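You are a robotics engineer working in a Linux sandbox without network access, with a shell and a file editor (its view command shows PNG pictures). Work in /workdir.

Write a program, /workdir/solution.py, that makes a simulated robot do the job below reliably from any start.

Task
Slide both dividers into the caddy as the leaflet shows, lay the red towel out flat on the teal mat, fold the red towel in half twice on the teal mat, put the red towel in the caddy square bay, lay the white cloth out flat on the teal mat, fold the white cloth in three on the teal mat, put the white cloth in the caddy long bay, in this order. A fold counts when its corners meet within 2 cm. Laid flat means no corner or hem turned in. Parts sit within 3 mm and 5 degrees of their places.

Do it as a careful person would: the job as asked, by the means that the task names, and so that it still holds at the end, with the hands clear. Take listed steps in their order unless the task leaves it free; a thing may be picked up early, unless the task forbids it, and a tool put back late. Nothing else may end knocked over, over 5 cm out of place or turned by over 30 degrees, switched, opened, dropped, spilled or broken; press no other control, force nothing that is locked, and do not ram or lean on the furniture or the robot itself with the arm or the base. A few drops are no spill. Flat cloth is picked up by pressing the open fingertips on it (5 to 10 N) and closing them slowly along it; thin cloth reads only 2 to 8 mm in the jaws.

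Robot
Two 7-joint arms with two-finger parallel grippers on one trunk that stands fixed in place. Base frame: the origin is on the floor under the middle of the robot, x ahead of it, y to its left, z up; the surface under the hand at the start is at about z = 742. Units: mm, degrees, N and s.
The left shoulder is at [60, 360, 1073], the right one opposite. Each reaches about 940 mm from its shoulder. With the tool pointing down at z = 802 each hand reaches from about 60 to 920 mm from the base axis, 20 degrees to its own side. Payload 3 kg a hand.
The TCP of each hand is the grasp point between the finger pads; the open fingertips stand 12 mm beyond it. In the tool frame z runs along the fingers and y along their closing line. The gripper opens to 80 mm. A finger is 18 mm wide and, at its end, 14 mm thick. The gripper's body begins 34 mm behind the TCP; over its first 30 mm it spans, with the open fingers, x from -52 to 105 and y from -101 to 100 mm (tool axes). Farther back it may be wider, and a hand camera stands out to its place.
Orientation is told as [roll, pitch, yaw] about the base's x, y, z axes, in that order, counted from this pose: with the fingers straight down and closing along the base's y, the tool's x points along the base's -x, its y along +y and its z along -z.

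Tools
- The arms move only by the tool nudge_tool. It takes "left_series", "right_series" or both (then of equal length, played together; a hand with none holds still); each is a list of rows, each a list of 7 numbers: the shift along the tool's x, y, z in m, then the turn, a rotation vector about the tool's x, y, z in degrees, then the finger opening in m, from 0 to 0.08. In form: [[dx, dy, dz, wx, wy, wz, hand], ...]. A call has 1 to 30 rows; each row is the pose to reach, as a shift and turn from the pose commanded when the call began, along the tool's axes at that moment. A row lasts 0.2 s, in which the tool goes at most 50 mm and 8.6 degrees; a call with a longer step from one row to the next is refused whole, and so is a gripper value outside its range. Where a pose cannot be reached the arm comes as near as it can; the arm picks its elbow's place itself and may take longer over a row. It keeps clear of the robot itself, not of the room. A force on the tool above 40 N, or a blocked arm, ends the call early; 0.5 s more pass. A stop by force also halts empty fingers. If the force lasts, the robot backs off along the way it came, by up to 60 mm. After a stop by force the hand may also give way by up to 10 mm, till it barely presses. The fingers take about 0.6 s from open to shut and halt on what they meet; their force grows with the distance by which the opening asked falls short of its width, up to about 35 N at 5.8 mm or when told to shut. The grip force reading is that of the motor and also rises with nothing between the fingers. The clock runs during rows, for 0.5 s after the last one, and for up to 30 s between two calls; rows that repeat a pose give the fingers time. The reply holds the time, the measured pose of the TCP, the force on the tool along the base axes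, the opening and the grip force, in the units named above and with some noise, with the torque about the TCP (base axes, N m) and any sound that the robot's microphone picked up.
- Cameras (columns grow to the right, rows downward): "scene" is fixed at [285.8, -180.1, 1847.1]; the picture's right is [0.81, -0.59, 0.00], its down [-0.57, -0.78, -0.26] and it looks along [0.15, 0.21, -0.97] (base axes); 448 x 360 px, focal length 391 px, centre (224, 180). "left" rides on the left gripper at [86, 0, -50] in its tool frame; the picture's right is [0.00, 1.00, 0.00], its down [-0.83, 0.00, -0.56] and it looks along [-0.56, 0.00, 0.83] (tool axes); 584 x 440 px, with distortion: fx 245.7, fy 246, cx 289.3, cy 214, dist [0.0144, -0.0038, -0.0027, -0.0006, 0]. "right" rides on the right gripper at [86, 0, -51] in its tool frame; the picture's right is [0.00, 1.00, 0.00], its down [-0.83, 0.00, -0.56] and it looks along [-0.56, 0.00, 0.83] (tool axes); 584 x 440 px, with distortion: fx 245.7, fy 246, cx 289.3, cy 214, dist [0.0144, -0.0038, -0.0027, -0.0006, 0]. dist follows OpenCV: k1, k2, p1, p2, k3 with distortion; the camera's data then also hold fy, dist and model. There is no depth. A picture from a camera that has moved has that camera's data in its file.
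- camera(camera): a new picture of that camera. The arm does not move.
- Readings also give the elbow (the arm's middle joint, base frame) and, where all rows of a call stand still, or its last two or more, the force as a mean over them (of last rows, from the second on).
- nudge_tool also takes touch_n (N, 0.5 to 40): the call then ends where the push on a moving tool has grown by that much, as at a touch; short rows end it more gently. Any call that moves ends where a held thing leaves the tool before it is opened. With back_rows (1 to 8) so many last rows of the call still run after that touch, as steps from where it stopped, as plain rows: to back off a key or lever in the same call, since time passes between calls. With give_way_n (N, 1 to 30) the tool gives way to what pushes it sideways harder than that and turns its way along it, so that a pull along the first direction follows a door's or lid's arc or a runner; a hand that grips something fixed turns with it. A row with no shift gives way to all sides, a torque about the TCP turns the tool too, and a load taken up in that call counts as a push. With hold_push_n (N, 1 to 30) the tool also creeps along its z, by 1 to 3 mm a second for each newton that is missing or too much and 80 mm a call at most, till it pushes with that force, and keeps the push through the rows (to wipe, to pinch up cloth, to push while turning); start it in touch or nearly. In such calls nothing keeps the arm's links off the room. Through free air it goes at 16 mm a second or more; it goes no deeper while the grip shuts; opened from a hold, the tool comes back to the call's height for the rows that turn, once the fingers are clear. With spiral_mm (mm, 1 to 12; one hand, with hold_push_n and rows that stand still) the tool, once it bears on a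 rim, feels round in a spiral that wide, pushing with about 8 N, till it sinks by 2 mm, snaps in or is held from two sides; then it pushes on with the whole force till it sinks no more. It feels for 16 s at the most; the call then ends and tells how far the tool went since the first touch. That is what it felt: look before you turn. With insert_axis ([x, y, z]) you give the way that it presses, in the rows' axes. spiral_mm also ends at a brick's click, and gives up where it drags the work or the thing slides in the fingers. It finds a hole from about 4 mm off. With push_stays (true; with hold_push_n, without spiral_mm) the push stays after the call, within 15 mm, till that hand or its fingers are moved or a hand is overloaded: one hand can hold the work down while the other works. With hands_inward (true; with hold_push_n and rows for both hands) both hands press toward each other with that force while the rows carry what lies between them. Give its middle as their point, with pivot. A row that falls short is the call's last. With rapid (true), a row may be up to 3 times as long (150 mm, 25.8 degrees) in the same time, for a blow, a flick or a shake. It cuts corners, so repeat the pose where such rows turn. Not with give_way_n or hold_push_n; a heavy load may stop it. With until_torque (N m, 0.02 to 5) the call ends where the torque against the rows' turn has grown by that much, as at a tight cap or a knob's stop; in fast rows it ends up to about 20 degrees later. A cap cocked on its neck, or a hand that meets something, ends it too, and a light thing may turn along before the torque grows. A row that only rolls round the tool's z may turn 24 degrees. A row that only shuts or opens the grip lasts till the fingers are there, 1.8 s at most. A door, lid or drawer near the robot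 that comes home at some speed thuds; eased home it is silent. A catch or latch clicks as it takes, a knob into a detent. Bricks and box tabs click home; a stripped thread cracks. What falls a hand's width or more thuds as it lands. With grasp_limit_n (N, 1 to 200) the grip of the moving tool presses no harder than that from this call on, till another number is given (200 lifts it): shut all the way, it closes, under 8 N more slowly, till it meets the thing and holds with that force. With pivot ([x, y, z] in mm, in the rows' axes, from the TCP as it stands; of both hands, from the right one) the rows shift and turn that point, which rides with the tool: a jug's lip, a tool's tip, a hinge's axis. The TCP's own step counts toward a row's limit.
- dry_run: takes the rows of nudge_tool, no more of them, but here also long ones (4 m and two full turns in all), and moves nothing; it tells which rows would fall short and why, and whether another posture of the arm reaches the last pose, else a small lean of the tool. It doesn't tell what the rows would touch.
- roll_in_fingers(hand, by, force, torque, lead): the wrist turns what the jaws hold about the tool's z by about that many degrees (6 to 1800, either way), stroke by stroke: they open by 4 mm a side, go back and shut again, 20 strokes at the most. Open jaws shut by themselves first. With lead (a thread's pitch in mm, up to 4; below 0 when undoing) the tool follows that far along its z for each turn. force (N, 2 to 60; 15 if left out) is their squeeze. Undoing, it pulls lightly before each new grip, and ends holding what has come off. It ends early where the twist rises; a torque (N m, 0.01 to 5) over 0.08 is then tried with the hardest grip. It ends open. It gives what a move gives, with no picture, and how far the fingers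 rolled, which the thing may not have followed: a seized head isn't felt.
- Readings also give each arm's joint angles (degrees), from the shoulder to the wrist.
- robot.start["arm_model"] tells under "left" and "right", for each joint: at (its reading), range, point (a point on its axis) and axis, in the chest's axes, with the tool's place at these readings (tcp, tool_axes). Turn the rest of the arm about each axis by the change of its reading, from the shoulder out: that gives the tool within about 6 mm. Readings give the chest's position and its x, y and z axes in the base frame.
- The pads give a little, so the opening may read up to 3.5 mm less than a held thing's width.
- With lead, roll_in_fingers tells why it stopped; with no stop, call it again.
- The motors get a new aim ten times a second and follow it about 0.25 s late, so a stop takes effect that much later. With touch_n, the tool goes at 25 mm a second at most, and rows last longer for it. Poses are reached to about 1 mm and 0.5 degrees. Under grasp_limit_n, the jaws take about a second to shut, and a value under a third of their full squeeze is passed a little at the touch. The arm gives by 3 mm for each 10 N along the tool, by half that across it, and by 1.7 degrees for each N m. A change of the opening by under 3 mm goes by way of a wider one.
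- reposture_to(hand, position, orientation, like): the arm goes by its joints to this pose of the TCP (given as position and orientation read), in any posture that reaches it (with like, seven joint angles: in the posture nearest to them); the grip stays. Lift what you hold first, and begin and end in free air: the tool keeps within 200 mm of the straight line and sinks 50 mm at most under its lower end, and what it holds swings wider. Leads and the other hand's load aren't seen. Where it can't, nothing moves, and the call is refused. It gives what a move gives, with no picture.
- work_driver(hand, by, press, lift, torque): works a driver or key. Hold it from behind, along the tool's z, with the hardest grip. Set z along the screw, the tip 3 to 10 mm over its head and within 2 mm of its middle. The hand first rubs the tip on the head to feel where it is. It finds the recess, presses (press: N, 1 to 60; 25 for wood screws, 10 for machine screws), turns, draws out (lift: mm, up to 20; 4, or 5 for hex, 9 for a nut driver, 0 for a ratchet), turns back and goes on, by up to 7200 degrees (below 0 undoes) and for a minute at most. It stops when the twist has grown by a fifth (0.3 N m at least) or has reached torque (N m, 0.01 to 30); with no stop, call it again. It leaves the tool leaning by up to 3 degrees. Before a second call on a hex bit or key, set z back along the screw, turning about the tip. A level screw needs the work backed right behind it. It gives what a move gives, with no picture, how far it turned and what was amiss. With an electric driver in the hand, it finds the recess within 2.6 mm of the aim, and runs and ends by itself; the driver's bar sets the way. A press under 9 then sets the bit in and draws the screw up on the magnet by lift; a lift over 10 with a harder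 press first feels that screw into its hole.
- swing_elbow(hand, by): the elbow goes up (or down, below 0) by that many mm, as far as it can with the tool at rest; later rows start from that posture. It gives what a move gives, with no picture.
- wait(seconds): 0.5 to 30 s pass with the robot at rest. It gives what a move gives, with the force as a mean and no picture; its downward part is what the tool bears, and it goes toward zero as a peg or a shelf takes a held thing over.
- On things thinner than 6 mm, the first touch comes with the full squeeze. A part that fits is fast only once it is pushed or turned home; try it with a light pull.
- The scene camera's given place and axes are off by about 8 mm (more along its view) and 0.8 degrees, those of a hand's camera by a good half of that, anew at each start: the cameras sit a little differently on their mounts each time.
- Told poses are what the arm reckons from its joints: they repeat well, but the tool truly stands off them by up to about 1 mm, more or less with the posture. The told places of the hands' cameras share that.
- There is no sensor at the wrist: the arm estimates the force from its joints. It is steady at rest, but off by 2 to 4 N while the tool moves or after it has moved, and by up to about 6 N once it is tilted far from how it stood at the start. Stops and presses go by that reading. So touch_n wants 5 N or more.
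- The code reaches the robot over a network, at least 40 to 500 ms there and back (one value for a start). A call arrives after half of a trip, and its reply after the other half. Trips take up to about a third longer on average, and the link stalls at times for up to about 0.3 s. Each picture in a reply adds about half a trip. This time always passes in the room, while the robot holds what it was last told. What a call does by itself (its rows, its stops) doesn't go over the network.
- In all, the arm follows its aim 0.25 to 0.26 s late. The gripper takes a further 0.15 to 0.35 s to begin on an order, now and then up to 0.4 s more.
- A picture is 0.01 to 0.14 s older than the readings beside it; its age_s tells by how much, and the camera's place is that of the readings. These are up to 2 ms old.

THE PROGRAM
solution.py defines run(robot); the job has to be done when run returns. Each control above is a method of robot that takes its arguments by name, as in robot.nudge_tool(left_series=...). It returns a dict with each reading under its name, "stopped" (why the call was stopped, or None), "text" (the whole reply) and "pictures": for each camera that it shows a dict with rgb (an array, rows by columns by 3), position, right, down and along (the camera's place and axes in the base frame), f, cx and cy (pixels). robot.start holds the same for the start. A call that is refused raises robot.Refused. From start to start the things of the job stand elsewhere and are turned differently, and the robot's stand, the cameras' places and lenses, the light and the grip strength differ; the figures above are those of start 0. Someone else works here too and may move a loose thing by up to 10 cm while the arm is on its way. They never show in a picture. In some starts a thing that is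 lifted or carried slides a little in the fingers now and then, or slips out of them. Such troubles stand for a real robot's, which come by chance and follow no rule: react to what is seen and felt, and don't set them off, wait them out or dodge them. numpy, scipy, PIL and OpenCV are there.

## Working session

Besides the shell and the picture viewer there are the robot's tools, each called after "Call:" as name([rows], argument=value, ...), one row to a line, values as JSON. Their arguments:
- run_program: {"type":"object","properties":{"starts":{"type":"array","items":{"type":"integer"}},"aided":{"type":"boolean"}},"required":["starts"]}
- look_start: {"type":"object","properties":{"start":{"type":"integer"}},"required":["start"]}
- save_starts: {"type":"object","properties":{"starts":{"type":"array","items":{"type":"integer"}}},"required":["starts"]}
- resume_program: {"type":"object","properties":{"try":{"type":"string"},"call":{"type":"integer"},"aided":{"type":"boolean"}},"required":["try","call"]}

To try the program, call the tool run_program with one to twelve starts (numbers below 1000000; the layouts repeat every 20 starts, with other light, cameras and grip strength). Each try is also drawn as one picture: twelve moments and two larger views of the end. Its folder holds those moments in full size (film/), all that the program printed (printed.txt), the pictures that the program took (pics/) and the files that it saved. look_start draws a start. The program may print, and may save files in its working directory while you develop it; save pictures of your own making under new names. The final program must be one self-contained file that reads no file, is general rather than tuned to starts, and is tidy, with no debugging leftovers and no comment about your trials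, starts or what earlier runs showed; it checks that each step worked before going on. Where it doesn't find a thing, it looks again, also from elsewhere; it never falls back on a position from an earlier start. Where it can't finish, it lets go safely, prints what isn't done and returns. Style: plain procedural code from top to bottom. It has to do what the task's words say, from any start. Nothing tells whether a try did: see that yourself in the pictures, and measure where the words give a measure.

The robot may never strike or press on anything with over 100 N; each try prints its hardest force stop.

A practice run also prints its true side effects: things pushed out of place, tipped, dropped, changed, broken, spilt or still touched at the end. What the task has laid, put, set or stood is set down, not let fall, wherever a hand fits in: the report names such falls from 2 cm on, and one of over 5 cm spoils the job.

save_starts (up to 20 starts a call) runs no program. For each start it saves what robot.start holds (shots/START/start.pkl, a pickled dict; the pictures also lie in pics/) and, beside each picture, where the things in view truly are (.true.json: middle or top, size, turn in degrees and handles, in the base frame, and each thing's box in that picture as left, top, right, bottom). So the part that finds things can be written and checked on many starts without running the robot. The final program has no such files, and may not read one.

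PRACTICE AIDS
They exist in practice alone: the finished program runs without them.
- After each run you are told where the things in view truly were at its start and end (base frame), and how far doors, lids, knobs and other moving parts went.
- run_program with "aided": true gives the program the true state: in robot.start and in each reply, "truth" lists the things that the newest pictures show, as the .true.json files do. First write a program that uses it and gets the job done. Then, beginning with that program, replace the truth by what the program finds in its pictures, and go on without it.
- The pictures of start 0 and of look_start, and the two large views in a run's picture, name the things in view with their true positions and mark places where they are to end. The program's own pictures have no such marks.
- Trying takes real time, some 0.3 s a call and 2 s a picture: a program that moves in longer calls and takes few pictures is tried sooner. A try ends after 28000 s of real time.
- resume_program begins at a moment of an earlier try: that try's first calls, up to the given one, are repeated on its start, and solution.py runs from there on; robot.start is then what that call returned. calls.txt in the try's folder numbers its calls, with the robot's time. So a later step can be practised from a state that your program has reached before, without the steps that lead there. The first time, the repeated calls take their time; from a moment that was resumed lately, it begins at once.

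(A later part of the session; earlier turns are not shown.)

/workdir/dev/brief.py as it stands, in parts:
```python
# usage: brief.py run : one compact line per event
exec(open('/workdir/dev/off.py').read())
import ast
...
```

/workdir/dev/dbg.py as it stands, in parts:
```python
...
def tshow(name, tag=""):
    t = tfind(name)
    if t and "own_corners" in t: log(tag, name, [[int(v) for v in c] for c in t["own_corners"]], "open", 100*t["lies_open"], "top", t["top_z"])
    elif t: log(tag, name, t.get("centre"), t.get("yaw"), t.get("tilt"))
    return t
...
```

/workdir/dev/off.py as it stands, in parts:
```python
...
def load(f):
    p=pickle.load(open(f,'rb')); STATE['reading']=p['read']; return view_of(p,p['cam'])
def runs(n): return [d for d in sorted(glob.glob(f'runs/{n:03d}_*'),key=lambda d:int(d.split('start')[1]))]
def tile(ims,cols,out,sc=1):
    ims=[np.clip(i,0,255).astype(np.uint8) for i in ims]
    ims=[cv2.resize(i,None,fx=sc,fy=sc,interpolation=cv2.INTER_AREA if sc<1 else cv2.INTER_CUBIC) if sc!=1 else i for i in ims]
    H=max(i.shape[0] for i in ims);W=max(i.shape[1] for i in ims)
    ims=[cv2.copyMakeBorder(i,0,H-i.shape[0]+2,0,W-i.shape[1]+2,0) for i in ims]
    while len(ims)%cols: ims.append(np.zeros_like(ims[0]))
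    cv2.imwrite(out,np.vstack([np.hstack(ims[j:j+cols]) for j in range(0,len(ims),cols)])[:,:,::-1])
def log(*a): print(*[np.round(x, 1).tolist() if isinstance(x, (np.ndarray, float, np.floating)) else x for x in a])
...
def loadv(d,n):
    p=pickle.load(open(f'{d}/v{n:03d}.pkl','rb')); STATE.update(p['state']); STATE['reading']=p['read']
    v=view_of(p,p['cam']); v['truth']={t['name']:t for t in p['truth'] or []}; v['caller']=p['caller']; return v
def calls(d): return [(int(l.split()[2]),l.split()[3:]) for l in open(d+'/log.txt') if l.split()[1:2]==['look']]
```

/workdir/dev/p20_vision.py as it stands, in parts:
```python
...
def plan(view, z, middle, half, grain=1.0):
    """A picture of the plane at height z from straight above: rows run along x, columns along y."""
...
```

```bash
cd /workdir; python3 dev/brief.py 30
```

```text
0 
  red{bite:(34,28,36,30),hover:(2,3.0,4,6.0),extra:0,most:7,tilt:10,foldh:16,fall:1,wide2:50.0,hands:2} [156x153g23a28 31%] LAY (2.8 4.8) [262x185g42a59 63%] LAY (2.4 2.4) [264x245g9a90 97%] SMOOTH [267x262g12a96 100%] (2.4 2.4) 
   F1 269x131g11a48 miss [ 9 12] flat[3 5] G98.1 (2.2) (1.8) 
   F2 152x133g18a26 max 170/170 [[-16,0,16],[-2,3,11],[0,0,1],[129,-85,23]] top 776.0 G98.8 (4.0) (3.2) STOP: short of its path (row 1 steps farther than a row can; nothing  FAILED a hand fell short of its path (row 1 steps farther than a row can; nothin
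2 
  red{bite:(34,34,36,30),hover:(2,3.0,4,6.0),extra:0,most:7,tilt:10,foldh:16,fall:1,wide2:50.0,hands:2} [155x153g23a28 31%] LAY (3.2 3.6) [266x190g35a58 63%] LAY (2.5 2.5) [263x248g11a91 94%] SMOOTH [264x264g11a95 100%] (0.0 2.9) (2.5) 
   F1 271x129g12a48 miss [14 33] flat[ 4 33] G98.6 (2.9) (1.8) 
   F2 141x138g18a24 max 153/151 [[23,17,17],[14,12,13],[0,0,1],[123,-87,26]] top 784.0 G98.7 (4.3) (2.2) 
   END  max 69/69 [[-16,-3,12],[18,14,17],[0,0,3],[52,-14,7]] top 776.0
3 
  red{bite:(34,24,36,38),hover:(2,3.4,4,6.0),extra:8,most:7,tilt:10,foldh:16,fall:1,wide2:50.0,hands:1} [158x154g23a28 31%] LAY (2.9 3.2) [270x192g19a68 72%] LAY (2.7 2.7) [263x256g11a91 97%] SMOOTH [268x261g12a96 100%] j (2.9 2.9) 
   F1 269x134g10a49 miss [ 8 11] flat[2 8] G98.3 (2.0) (2.0) 
   F2 138x135g14a24 max 162/160 [[28,14,34],[21,18,3],[0,0,1],[118,-107,28]] top 782.0 (12.1) 
   END  max 255/255 [[0,0,-1],[35,70,1],[10,-11,17],[153,-156,13]] top 805.0
4 
  red{bite:(34,30,36,38),hover:(2,2.4,4,6.0),extra:0,most:4,tilt:10,foldh:16,fall:1,wide2:50.0,hands:2} [155x153g23a28 31%] LAY j (2.5 3.2) [267x179g36a55 60%] LAY (2.5 2.8) [261x256g10a91 96%] SMOOTH [263x261g9a96 100%] j (0.0 2.5) (2.8) 
   F1 267x129g20a46 miss [ 8 69] flat[ 6 68] G88.8 (1.8) (0.0) (0.0) (2.2) 
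   F2 162x135g24a28 max 195/194 [[29,1,6],[-3,4,6],[0,0,1],[144,-119,28]] top 778.0 G98.1 (3.2) (0.0) (0.0) (0.0) FAILED the fingers did not catch the cloth
5 STOP:row 9 (left hand): the force on the tool passed its limit at 40  
  red{bite:(34,28,36,30),hover:(2,3.0,4,6.0),extra:0,most:7,tilt:0,foldh:10,fall:1,wide2:56.0,hands:2} [157x153g23a28 31%] LAY (2.8 5.8) [274x174g30a57 62%] LAY (3.0 2.5) [261x247g14a89 96%] SMOOTH [268x259g18a95 100%] j j (2.5 2.5) 
   F1 268x135g13a49 miss [10 23] flat[ 7 16] G96.7 (2.2) (2.5) 
   F2 136x126g20a22 max 150/149 [[19,7,41],[18,5,13],[0,0,1],[114,-94,24]] top 783.0 G95.8 (6.0) (4.5) 
   END  max 155/152 [[0,0,3],[40,21,13],[24,10,3],[130,-78,36]] top 779.0
6 
  red{bite:(34,34,36,30),hover:(2,3.0,4,6.0),extra:0,most:7,tilt:0,foldh:10,fall:1,wide2:56.0,hands:1} [158x154g24a28 31%] LAY (3.0 3.0) [264x186g28a61 65%] LAY (2.4 2.7) [264x253g11a91 96%] SMOOTH [270x262g14a96 100%] (2.4 2.4) 
   F1 270x134g13a49 miss [ 6 12] flat[ 5 10] G97.4 (3.0) (3.0) 
   F2 136x130g12a24 max 23/23 [[2,10,13],[0,0,1],[-4,-4,1],[3,-12,12]] top 773.0 (3.6) 
   END  max 36/35 [[-4,-5,17],[-5,-5,5],[0,0,3],[13,-33,11]] top 776.0
9 
  red{bite:(34,24,36,38),hover:(2,3.4,4,6.0),extra:8,most:7,tilt:0,foldh:10,fall:1,wide2:56.0,hands:2} [156x153g23a28 31%] LAY (3.1 3.9) [266x187g64a53 57%] LAY (12.3 3.0) [275x196g30a67 71%] FETCH (2.5) [255x193g75a48 51%] LAY (2.5 3.2) [262x246g56a74 78%] FAILED the red towel does not lie flat
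10 
  red{bite:(34,30,36,38),hover:(2,2.4,4,6.0),extra:0,most:4,tilt:0,foldh:10,fall:1,wide2:56.0,hands:2} [157x153g23a28 31%] LAY (3.1 3.6) [258x191g46a60 64%] LAY (2.7 2.5) [262x260g20a93 100%] (6.9 2.7) 
   F1 267x135g23a46 miss [ 7 13] flat[5 6] G90.3 (2.3) (7.3) 
   F2 137x123g17a23 max 133/130 [[31,12,18],[17,7,4],[0,0,1],[99,-84,25]] top 782.0 G102.7 (8.4) (2.9) 
   END  max 50/50 [[0,0,3],[36,34,3],[47,16,3],[19,10,9]] top 775.0
11 
  red{bite:(34,28,36,30),hover:(2,3.0,4,6.0),extra:0,most:7,tilt:22,foldh:18,fall:0,wide2:24.0,hands:1} [157x153g24a28 31%] LAY (2.6 3.6) [261x178g44a55 59%] LAY (2.6 2.3) [261x242g11a89 93%] SMOOTH [261x259g10a95 100%] (2.6 2.6) 
   F1 268x133g13a49 miss [ 6 10] flat[6 8] G96.1 (2.0) (3.6) 
   F2 135x133g18a24 max 30/30 [[0,2,3],[0,0,1],[-24,-14,3],[4,-9,9]] top 775.0 (4.3) 
   END  max 36/36 [[0,0,3],[4,-4,3],[1,-20,3],[30,2,5]] top 780.0
12 
  red{bite:(34,34,36,30),hover:(2,3.0,4,6.0),extra:0,most:7,tilt:22,foldh:18,fall:0,wide2:24.0,hands:2} [156x153g23a28 31%] LAY j (2.6 3.0) [248x198g26a64 67%] LAY (2.6 2.2) [253x243g34a80 86%] SMOOTH [266x252g55a86 93%] LAY (2.6 1.9) [265x262g16a94 100%] (2.2 2.6) 
   F1 268x134g14a48 miss [ 4 16] flat[ 3 11] G99.4 (2.2) (3.2) 
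   F2 134x133g10a24 max 27/26 [[0,0,1],[8,8,3],[7,4,1],[25,5,7]] top 767.0 G99.8 (5.0) (3.0) STOP:row 2 (left hand): the arm was blocked (arm near the other arm); FAILED stopped in row 2 (left hand): the arm was blocked (arm near the other arm
14 
  red{bite:(34,24,36,38),hover:(2,3.4,4,6.0),extra:8,most:7,tilt:22,foldh:18,fall:0,wide2:24.0,hands:2} [156x153g23a28 31%] LAY j (2.6 3.4) [262x183g47a58 63%] LAY (2.6 2.4) [259x254g12a90 97%] SMOOTH [267x259g11a96 100%] j (2.4 2.4) 
   F1 266x136g12a48 miss [2 9] flat[2 8] G99.6 (2.4) (3.6) 
   F2 142x136g17a26 max 34/33 [[-31,-7,4],[0,0,1],[-13,-13,1],[1,-4,9]] top 775.0 G102.3 (11.6) (4.4) STOP: short of its path (row 1 steps farther than a row can; nothing  FAILED a hand fell short of its path (row 1 steps farther than a row can; nothin
16 STOP:row 18 (left hand): the held thing left the tool; the commanded  
  red{bite:(34,30,36,38),hover:(2,2.4,4,6.0),extra:0,most:4,tilt:22,foldh:18,fall:0,wide2:24.0,hands:1} [154x150g22a27 31%] LAY (3.0 3.3) [268x170g36a52 56%] LAY (2.6 2.6) [259x247g12a88 96%] SMOOTH [262x257g11a93 100%] (2.2 2.6) 
   F1 263x129g11a46 miss [ 2 15] flat[ 2 14] G94.8 (2.2) (3.0) 
   F2 134x133g18a24 max 136/133 [[-11,-1,2],[9,8,2],[0,0,1],[107,-60,29]] top 774.0 (4.4) 
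   END  max 132/129 [[2,4,12],[15,4,11],[0,0,3],[108,-70,30]] top 775.0
```

```bash
cd /workdir; cat > /tmp/f2.py <<'P'
exec(open('/workdir/dev/off.py').read())
ims=[]
for d in runs(int(sys.argv[1])):
    row=[]
    fs=sorted(glob.glob(d+'/t_*'))
    L=[l.split() for l in open(d+'/log.txt')]
    f2=[f for f in fs if f[-5]=='2'][:2]
    for f in f2:
        im=np.array(pickle.load(open(f,'rb'))['rgb']).astype(np.float32)[100:420,129:449]; im=255*(im/255)**0.7
        im=np.clip(cv2.resize(im,(170,170),interpolation=cv2.INTER_AREA),0,255).astype(np.uint8); cv2.putText(im,d[14:]+' '+f[-6:-4],(2,12),0,0.45,(255,255,0),1); row.append(im)
    for l in L:
      if l[1:2]==['CLOTH'] and l[3] in('F2','END'):
        v=loadv(d,int(l[2])); txt=' '.join(l); mid=np.array(eval(txt[txt.index('[',2):txt.index(']',txt.index('[',2))+1]))
        c=plan(v,748,mid,110,1.0); im=np.clip(c['rgb']*1.3,0,255).astype(np.uint8).copy()
        for t in v['truth'].values():
            for p in t.get('own_corners',[]): cv2.circle(im,tuple(int(x) for x in ((np.array(p[:2])-c['origin']))[::-1]),2,(0,255,0))
        row.append(cv2.resize(im[::-1,::-1].copy(),(170,170),interpolation=cv2.INTER_AREA))
    if row: ims+=row+[np.zeros((170,170,3),np.uint8)]*(4-len(row))
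tile(ims,8,'v/a.png')
P
python3 /tmp/f2.py 30
```

```text
(no output)
```

View /workdir/v/a.png

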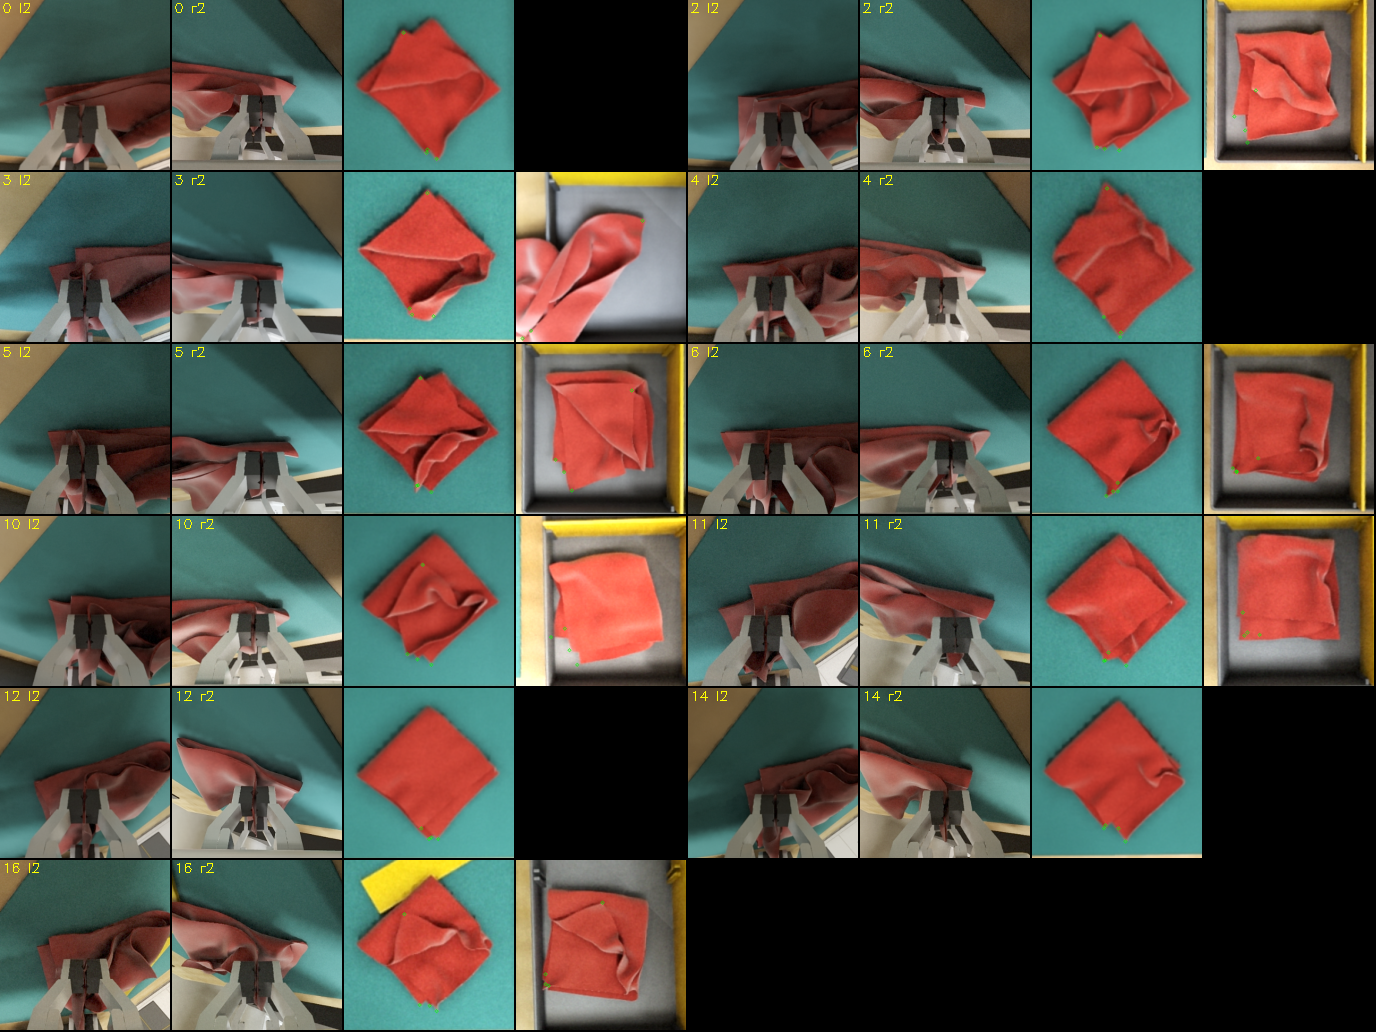

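```bash
cd /workdir; for d in runs/026_* runs/027_* runs/030_*; do grep -B1 "raised.*face" $d/log.txt | grep -v "^--" | paste - - | grep " r: " | awk -v d=${d:5} '{print d,$0}' | sed 's/\[[0-9]*|[0-9]*\]//g; s/pinched//; s/, /,/g' | cut -c1-200; done | awk '{print}' | grep -v "l: \[4[0-9][0-9]\.[0-9],3" | head -70
python3 - <<'P'
exec(open('/workdir/dev/off.py').read())
for d in runs(30):
    out=[]; last=None
    for f in sorted(glob.glob(d+'/*.pkl'),key=lambda f:pickle.load(open(f,'rb'))['read']['time']):
        p=pickle.load(open(f,'rb'))
        for t in p['truth'] or []:
            if t['name']=='caddy' and t['centre'][:2]!=last: last=t['centre'][:2]; out.append((int(p['read']['time']),f.split('/')[-1][:-4],last))
    print(d,out)
P
```

```text
026_start0   l: [508.8,165.8,756.8] [0.0,7.6,-89.7] F[-1.8,-1.1,6.0] w7.2 g27.7 r: [510.4,-61.0,756.8] [0.0,6.6,90.0] F[2.8,2.5,7.2] w2.2 g34.7 	 raised 6.8 2.2 face
026_start11   l: [536.3,155.6,757.5] [0.0,7.4,-90.1] F[-0.7,0.6,10.2] w0.0 g25.8 r: [537.5,-51.6,756.3] [-0.4,6.7,89.8] F[1.0,-0.2,9.1] w1.7 g32.7 	 raised 0.0 1.7 face
026_start12   l: [510.7,178.2,757.6] [0.0,7.7,-94.3] F[-2.2,2.4,8.8] w7.0 g26.1 r: [500.8,-41.6,756.4] [-0.2,6.8,86.3] F[-1.1,3.5,7.8] w2.2 g30.9 	 raised 2.2 2.2 face
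026_start2   l: [510.5,172.2,757.1] [0.3,7.8,-89.6] F[-1.2,0.1,8.6] w0.0 g18.3 r: [512.2,-53.6,756.7] [0.0,6.9,90.5] F[-1.2,0.8,9.5] w2.5 g24.0 	 raised 0.0 2.5 face
026_start4   l: [503.2,159.5,757.7] [0.3,8.2,-90.3] F[3.2,0.2,4.8] w2.5 g26.7 r: [506.0,-66.3,757.2] [0.1,7.2,89.5] F[-1.0,-0.6,9.1] w8.0 g21.8 	 raised 2.5 2.2 face
026_start5   l: [559.0,161.1,756.7] [0.1,8.0,-91.8] F[0.4,1.2,9.0] w4.8 g3.0 r: [560.5,-58.2,756.7] [0.0,7.0,88.2] F[-0.2,0.5,8.1] w5.2 g3.2 	 raised 2.0 1.8 face
026_start6   l: [504.2,157.0,757.4] [0.0,8.0,-91.3] F[1.0,0.9,4.3] w2.4 g38.1 r: [504.0,-65.8,756.2] [-0.2,6.5,88.8] F[0.3,0.0,9.5] w2.1 g6.1 	 raised 2.4 2.1 face
026_start9   l: [551.4,163.8,756.7] [0.4,8.2,-90.6] F[-0.9,1.0,9.5] w2.3 g6.0 r: [551.1,-60.3,756.5] [0.0,7.1,89.5] F[1.1,0.9,9.2] w2.6 g3.9 	 raised 2.3 2.4 face
027_start0   l: [502.4,167.5,757.0] [0.0,7.8,-90.9] F[-0.3,-3.6,1.2] w2.2 g7.2 r: [502.9,-58.1,757.0] [0.0,7.0,89.3] F[-0.8,1.3,10.0] w2.6 g18.0 	 raised 2.2 2.6 face
027_start0   l: [556.2,145.6,756.2] [0.2,7.9,-93.9] F[1.2,-0.5,8.0] w2.0 g34.8 r: [545.2,-57.3,756.7] [-0.2,6.5,86.9] F[-1.3,1.7,7.4] w1.8 g34.6 	 raised 2.0 1.8 face
027_start10   l: [511.8,172.6,756.8] [0.2,7.6,-85.5] F[-0.1,0.6,4.8] w2.3 g30.6 r: [526.0,-50.0,756.8] [-0.4,6.8,94.3] F[0.4,-0.5,7.7] w2.5 g30.8 	 raised 2.3 2.5 face
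027_start11   l: [504.6,173.5,757.7] [0.0,8.0,-85.0] F[0.5,0.5,9.0] w2.3 g32.8 r: [524.6,-48.6,756.4] [-0.3,6.6,95.0] F[1.0,0.6,8.2] w2.3 g33.2 	 raised 2.3 2.3 face
027_start11   l: [545.1,159.8,757.7] [0.0,7.9,-90.1] F[-3.4,-0.2,8.2] w0.0 g25.7 r: [548.1,-58.2,756.3] [-0.2,7.3,89.8] F[-0.2,-0.3,8.1] w1.7 g32.7 	 raised 0.0 1.7 face
027_start12   l: [506.8,168.3,755.9] [0.2,7.6,-90.7] F[-1.6,0.6,8.9] w2.4 g31.0 r: [503.2,-56.0,756.4] [0.0,6.9,89.4] F[-0.1,3.6,8.9] w2.6 g16.2 	 raised 2.4 2.6 face
027_start12   l: [550.4,160.3,755.7] [0.3,7.8,-92.9] F[0.2,0.1,7.3] w7.0 g26.4 r: [537.9,-57.5,756.0] [-0.1,6.6,87.1] F[-0.9,1.9,8.7] w1.8 g30.2 	 raised 1.9 1.8 face
027_start14   l: [500.7,169.1,756.5] [0.2,7.7,-87.2] F[-1.4,-1.2,9.0] w2.8 g5.5 r: [513.6,-54.2,756.8] [-0.2,7.2,93.2] F[0.2,0.6,6.9] w3.0 g5.3 	 raised 2.8 2.8 face
027_start14   l: [548.5,157.3,756.1] [0.1,7.6,-90.7] F[-4.1,-1.6,8.9] w2.2 g6.6 r: [548.0,-59.3,756.8] [-0.1,7.0,90.1] F[-1.7,-0.9,8.7] w2.0 g5.0 	 raised 2.2 2.0 face
027_start16   l: [502.6,167.7,756.9] [0.0,7.9,-87.3] F[-0.4,-1.3,7.4] w2.6 g14.9 r: [510.3,-55.2,756.6] [-0.1,6.8,92.6] F[-2.7,-2.2,12.4] w2.6 g31.9 	 raised 2.6 2.2 face
027_start16   l: [544.5,144.9,756.6] [0.2,7.7,-89.6] F[-0.8,-1.4,7.0] w0.0 g24.9 r: [547.7,-70.9,756.4] [-0.1,6.7,90.3] F[-2.1,-0.6,8.5] w1.5 g31.9 	 raised 0.0 1.5 face
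027_start2   l: [510.7,166.1,757.2] [0.2,7.6,-88.5] F[-0.1,-0.2,5.7] w2.5 g24.0 r: [514.3,-56.9,756.6] [-0.2,6.7,91.7] F[-0.1,1.8,10.1] w2.5 g24.0 	 raised 2.5 2.5 face
027_start2   l: [551.3,162.2,756.9] [0.1,8.2,-90.5] F[-2.2,-2.2,8.2] w2.5 g4.0 r: [547.7,-57.9,756.3] [0.2,6.7,89.8] F[-0.1,0.2,7.8] w2.2 g8.2 	 raised 2.5 1.8 face
027_start3   l: [514.5,163.5,757.0] [0.1,8.2,-92.4] F[-1.1,-1.2,2.4] w2.9 g7.3 r: [508.8,-61.6,756.7] [0.0,6.9,87.5] F[2.4,-0.2,7.9] w2.7 g13.9 	 raised 2.9 2.7 face
027_start3   l: [555.1,161.1,756.6] [0.2,8.1,-89.7] F[0.3,-1.9,10.7] w2.2 g26.8 r: [558.7,-60.9,756.3] [0.0,6.6,90.2] F[-1.7,1.6,10.2] w2.2 g27.3 	 raised 2.2 2.2 face
027_start4   l: [505.1,166.3,757.4] [-0.1,7.6,-89.8] F[1.4,2.4,7.2] w0.0 g21.3 r: [510.6,-57.2,756.9] [-0.3,6.8,90.0] F[0.4,0.2,7.5] w2.5 g27.1 	 raised 0.0 2.5 face
027_start5   l: [543.3,155.2,756.7] [0.2,7.6,-89.5] F[-3.0,-0.2,7.4] w5.5 g2.6 r: [547.8,-59.4,756.4] [-0.1,6.6,90.6] F[1.6,0.5,7.6] w2.0 g3.8 	 raised 2.0 2.0 face
027_start6   l: [512.0,162.9,757.2] [0.3,7.7,-89.0] F[-1.5,0.9,9.2] w0.0 g29.4 r: [512.1,-64.0,756.2] [-0.2,6.9,91.1] F[-0.3,0.8,9.5] w2.4 g37.7 	 raised 0.0 2.4 face
027_start6   l: [549.5,155.7,756.9] [0.4,7.7,-91.2] F[-1.3,-1.6,6.0] w2.1 g22.0 r: [543.9,-63.2,755.9] [-0.1,6.4,89.2] F[-2.2,0.3,11.1] w1.8 g17.2 	 raised 2.1 1.8 face
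027_start9   l: [504.3,167.7,757.4] [0.2,8.4,-89.9] F[-0.3,-1.0,8.0] w2.5 g24.0 r: [507.3,-56.1,756.7] [-0.2,6.5,90.1] F[2.1,-1.1,9.7] w2.6 g24.5 	 raised 2.5 2.6 face
027_start9   l: [551.5,165.7,756.8] [0.2,7.8,-90.4] F[-1.3,-0.5,7.8] w2.1 g24.0 r: [549.7,-56.6,756.3] [-0.1,6.6,89.3] F[2.0,1.0,7.3] w1.6 g23.6 	 raised 2.1 1.6 face
030_start0   l: [503.1,167.5,756.6] [0.0,7.6,-90.6] F[-1.6,-0.9,6.9] w2.4 g34.9 r: [499.9,-57.2,757.0] [-0.1,6.8,89.2] F[0.9,1.2,7.6] w2.4 g34.5 	 raised 2.4 2.4 face
030_start10   l: [529.4,176.6,756.7] [0.2,7.7,-95.4] F[-1.7,1.1,8.1] w7.1 g28.2 r: [516.3,-47.2,756.7] [0.1,6.8,84.8] F[-2.6,-0.9,9.3] w2.7 g8.4 	 raised 6.9 2.7 face
030_start11   l: [504.4,165.4,758.1] [0.3,7.7,-89.8] F[0.8,1.5,9.3] w2.6 g9.8 r: [506.7,-58.4,756.4] [-0.2,6.4,90.2] F[0.6,-0.6,8.6] w2.6 g17.5 	 raised 2.6 2.6 face
030_start12   l: [527.6,180.1,756.5] [0.2,7.5,-94.8] F[-2.5,-0.2,7.3] w7.7 g24.5 r: [516.9,-44.5,756.2] [0.3,6.6,85.8] F[-2.1,2.2,8.6] w2.6 g31.3 	 raised 2.2 2.6 face
030_start14   l: [508.2,165.2,756.6] [-0.1,7.8,-90.4] F[-0.7,-2.8,6.2] w2.4 g25.1 r: [507.0,-57.7,757.1] [0.1,7.0,89.4] F[1.2,0.3,6.2] w2.4 g25.4 	 raised 2.4 2.4 face
030_start16   l: [513.3,170.4,757.2] [0.0,7.7,-89.5] F[-4.2,0.4,11.0] w7.8 g24.5 r: [517.2,-51.1,756.7] [-0.2,6.5,90.8] F[-1.2,0.2,7.1] w2.6 g10.8 	 raised 2.2 2.6 face
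030_start2   l: [512.5,164.7,757.1] [0.1,8.3,-90.3] F[-2.0,0.7,6.6] w0.0 g0.1 r: [510.6,-61.4,756.6] [0.2,6.9,89.9] F[-1.3,0.1,8.9] w2.9 g6.4 	 raised 0.0 2.9 face
030_start3   l: [508.1,166.5,757.0] [0.0,8.0,-91.4] F[-1.2,-0.6,6.8] w2.9 g5.8 r: [506.7,-58.3,756.6] [0.0,6.7,88.6] F[-0.6,1.6,7.8] w2.9 g8.3 	 raised 2.9 2.9 face
030_start4   l: [507.0,164.6,757.4] [0.2,7.8,-89.6] F[0.3,-1.8,3.7] w0.0 g21.3 r: [510.4,-59.6,757.1] [0.0,6.8,90.6] F[-1.2,-1.9,8.8] w2.5 g27.1 	 raised 0.0 2.5 face
030_start5   l: [504.5,165.0,757.1] [0.1,7.8,-91.7] F[-1.1,0.3,6.6] w2.5 g23.0 r: [504.3,-55.4,756.7] [-0.1,6.8,88.1] F[-1.0,-1.2,7.7] w2.5 g22.7 	 raised 2.5 2.5 face
030_start6   l: [508.4,164.4,757.4] [0.3,8.3,-91.3] F[-2.3,0.6,8.2] w2.4 g23.2 r: [505.9,-62.1,756.3] [0.0,6.7,88.8] F[-1.4,2.4,7.1] w2.4 g17.7 	 raised 2.4 2.4 face
runs/030_start0 [(72, 'v001', [510.0, -295.0])]
runs/030_start2 [(64, 'v001', [510.0, -295.0]), (402, 'v011', [513.0, -295.0])]
runs/030_start3 [(60, 'v001', [510.0, -295.0]), (301, 't_0301_l2', [503.0, -305.0]), (317, 'v010', [490.0, -323.0]), (356, 'v011', [509.0, -321.0])]
runs/030_start4 [(68, 'v001', [510.0, -295.0])]
runs/030_start5 [(67, 'v001', [510.0, -295.0]), (407, 'v011', [511.0, -295.0])]
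runs/030_start6 [(64, 'v001', [510.0, -295.0]), (326, 'v010', [510.0, -296.0]), (366, 'v011', [513.0, -295.0])]
runs/030_start9 [(64, 'v001', [510.0, -295.0])]
runs/030_start10 [(68, 'v001', [510.0, -295.0]), (323, 'v009', [498.0, -313.0]), (391, 'v010', [504.0, -312.0])]
runs/030_start11 [(69, 'v001', [510.0, -295.0]), (330, 't_0330_l2', [500.0, -307.0]), (346, 'v010', [499.0, -310.0]), (391, 'v011', [514.0, -308.0])]
runs/030_start12 [(60, 'v001', [510.0, -295.0]), (340, 't_0340_r2', [506.0, -303.0]), (355, 'v011', [505.0, -307.0])]
runs/030_start14 [(60, 'v001', [510.0, -295.0]), (291, 't_0291_l2', [499.0, -307.0]), (305, 'v010', [498.0, -308.0])]
runs/030_start16 [(65, 'v001', [510.0, -295.0]), (313, 't_0313_r2', [504.0, -303.0]), (329, 'v010', [503.0, -305.0])]
```

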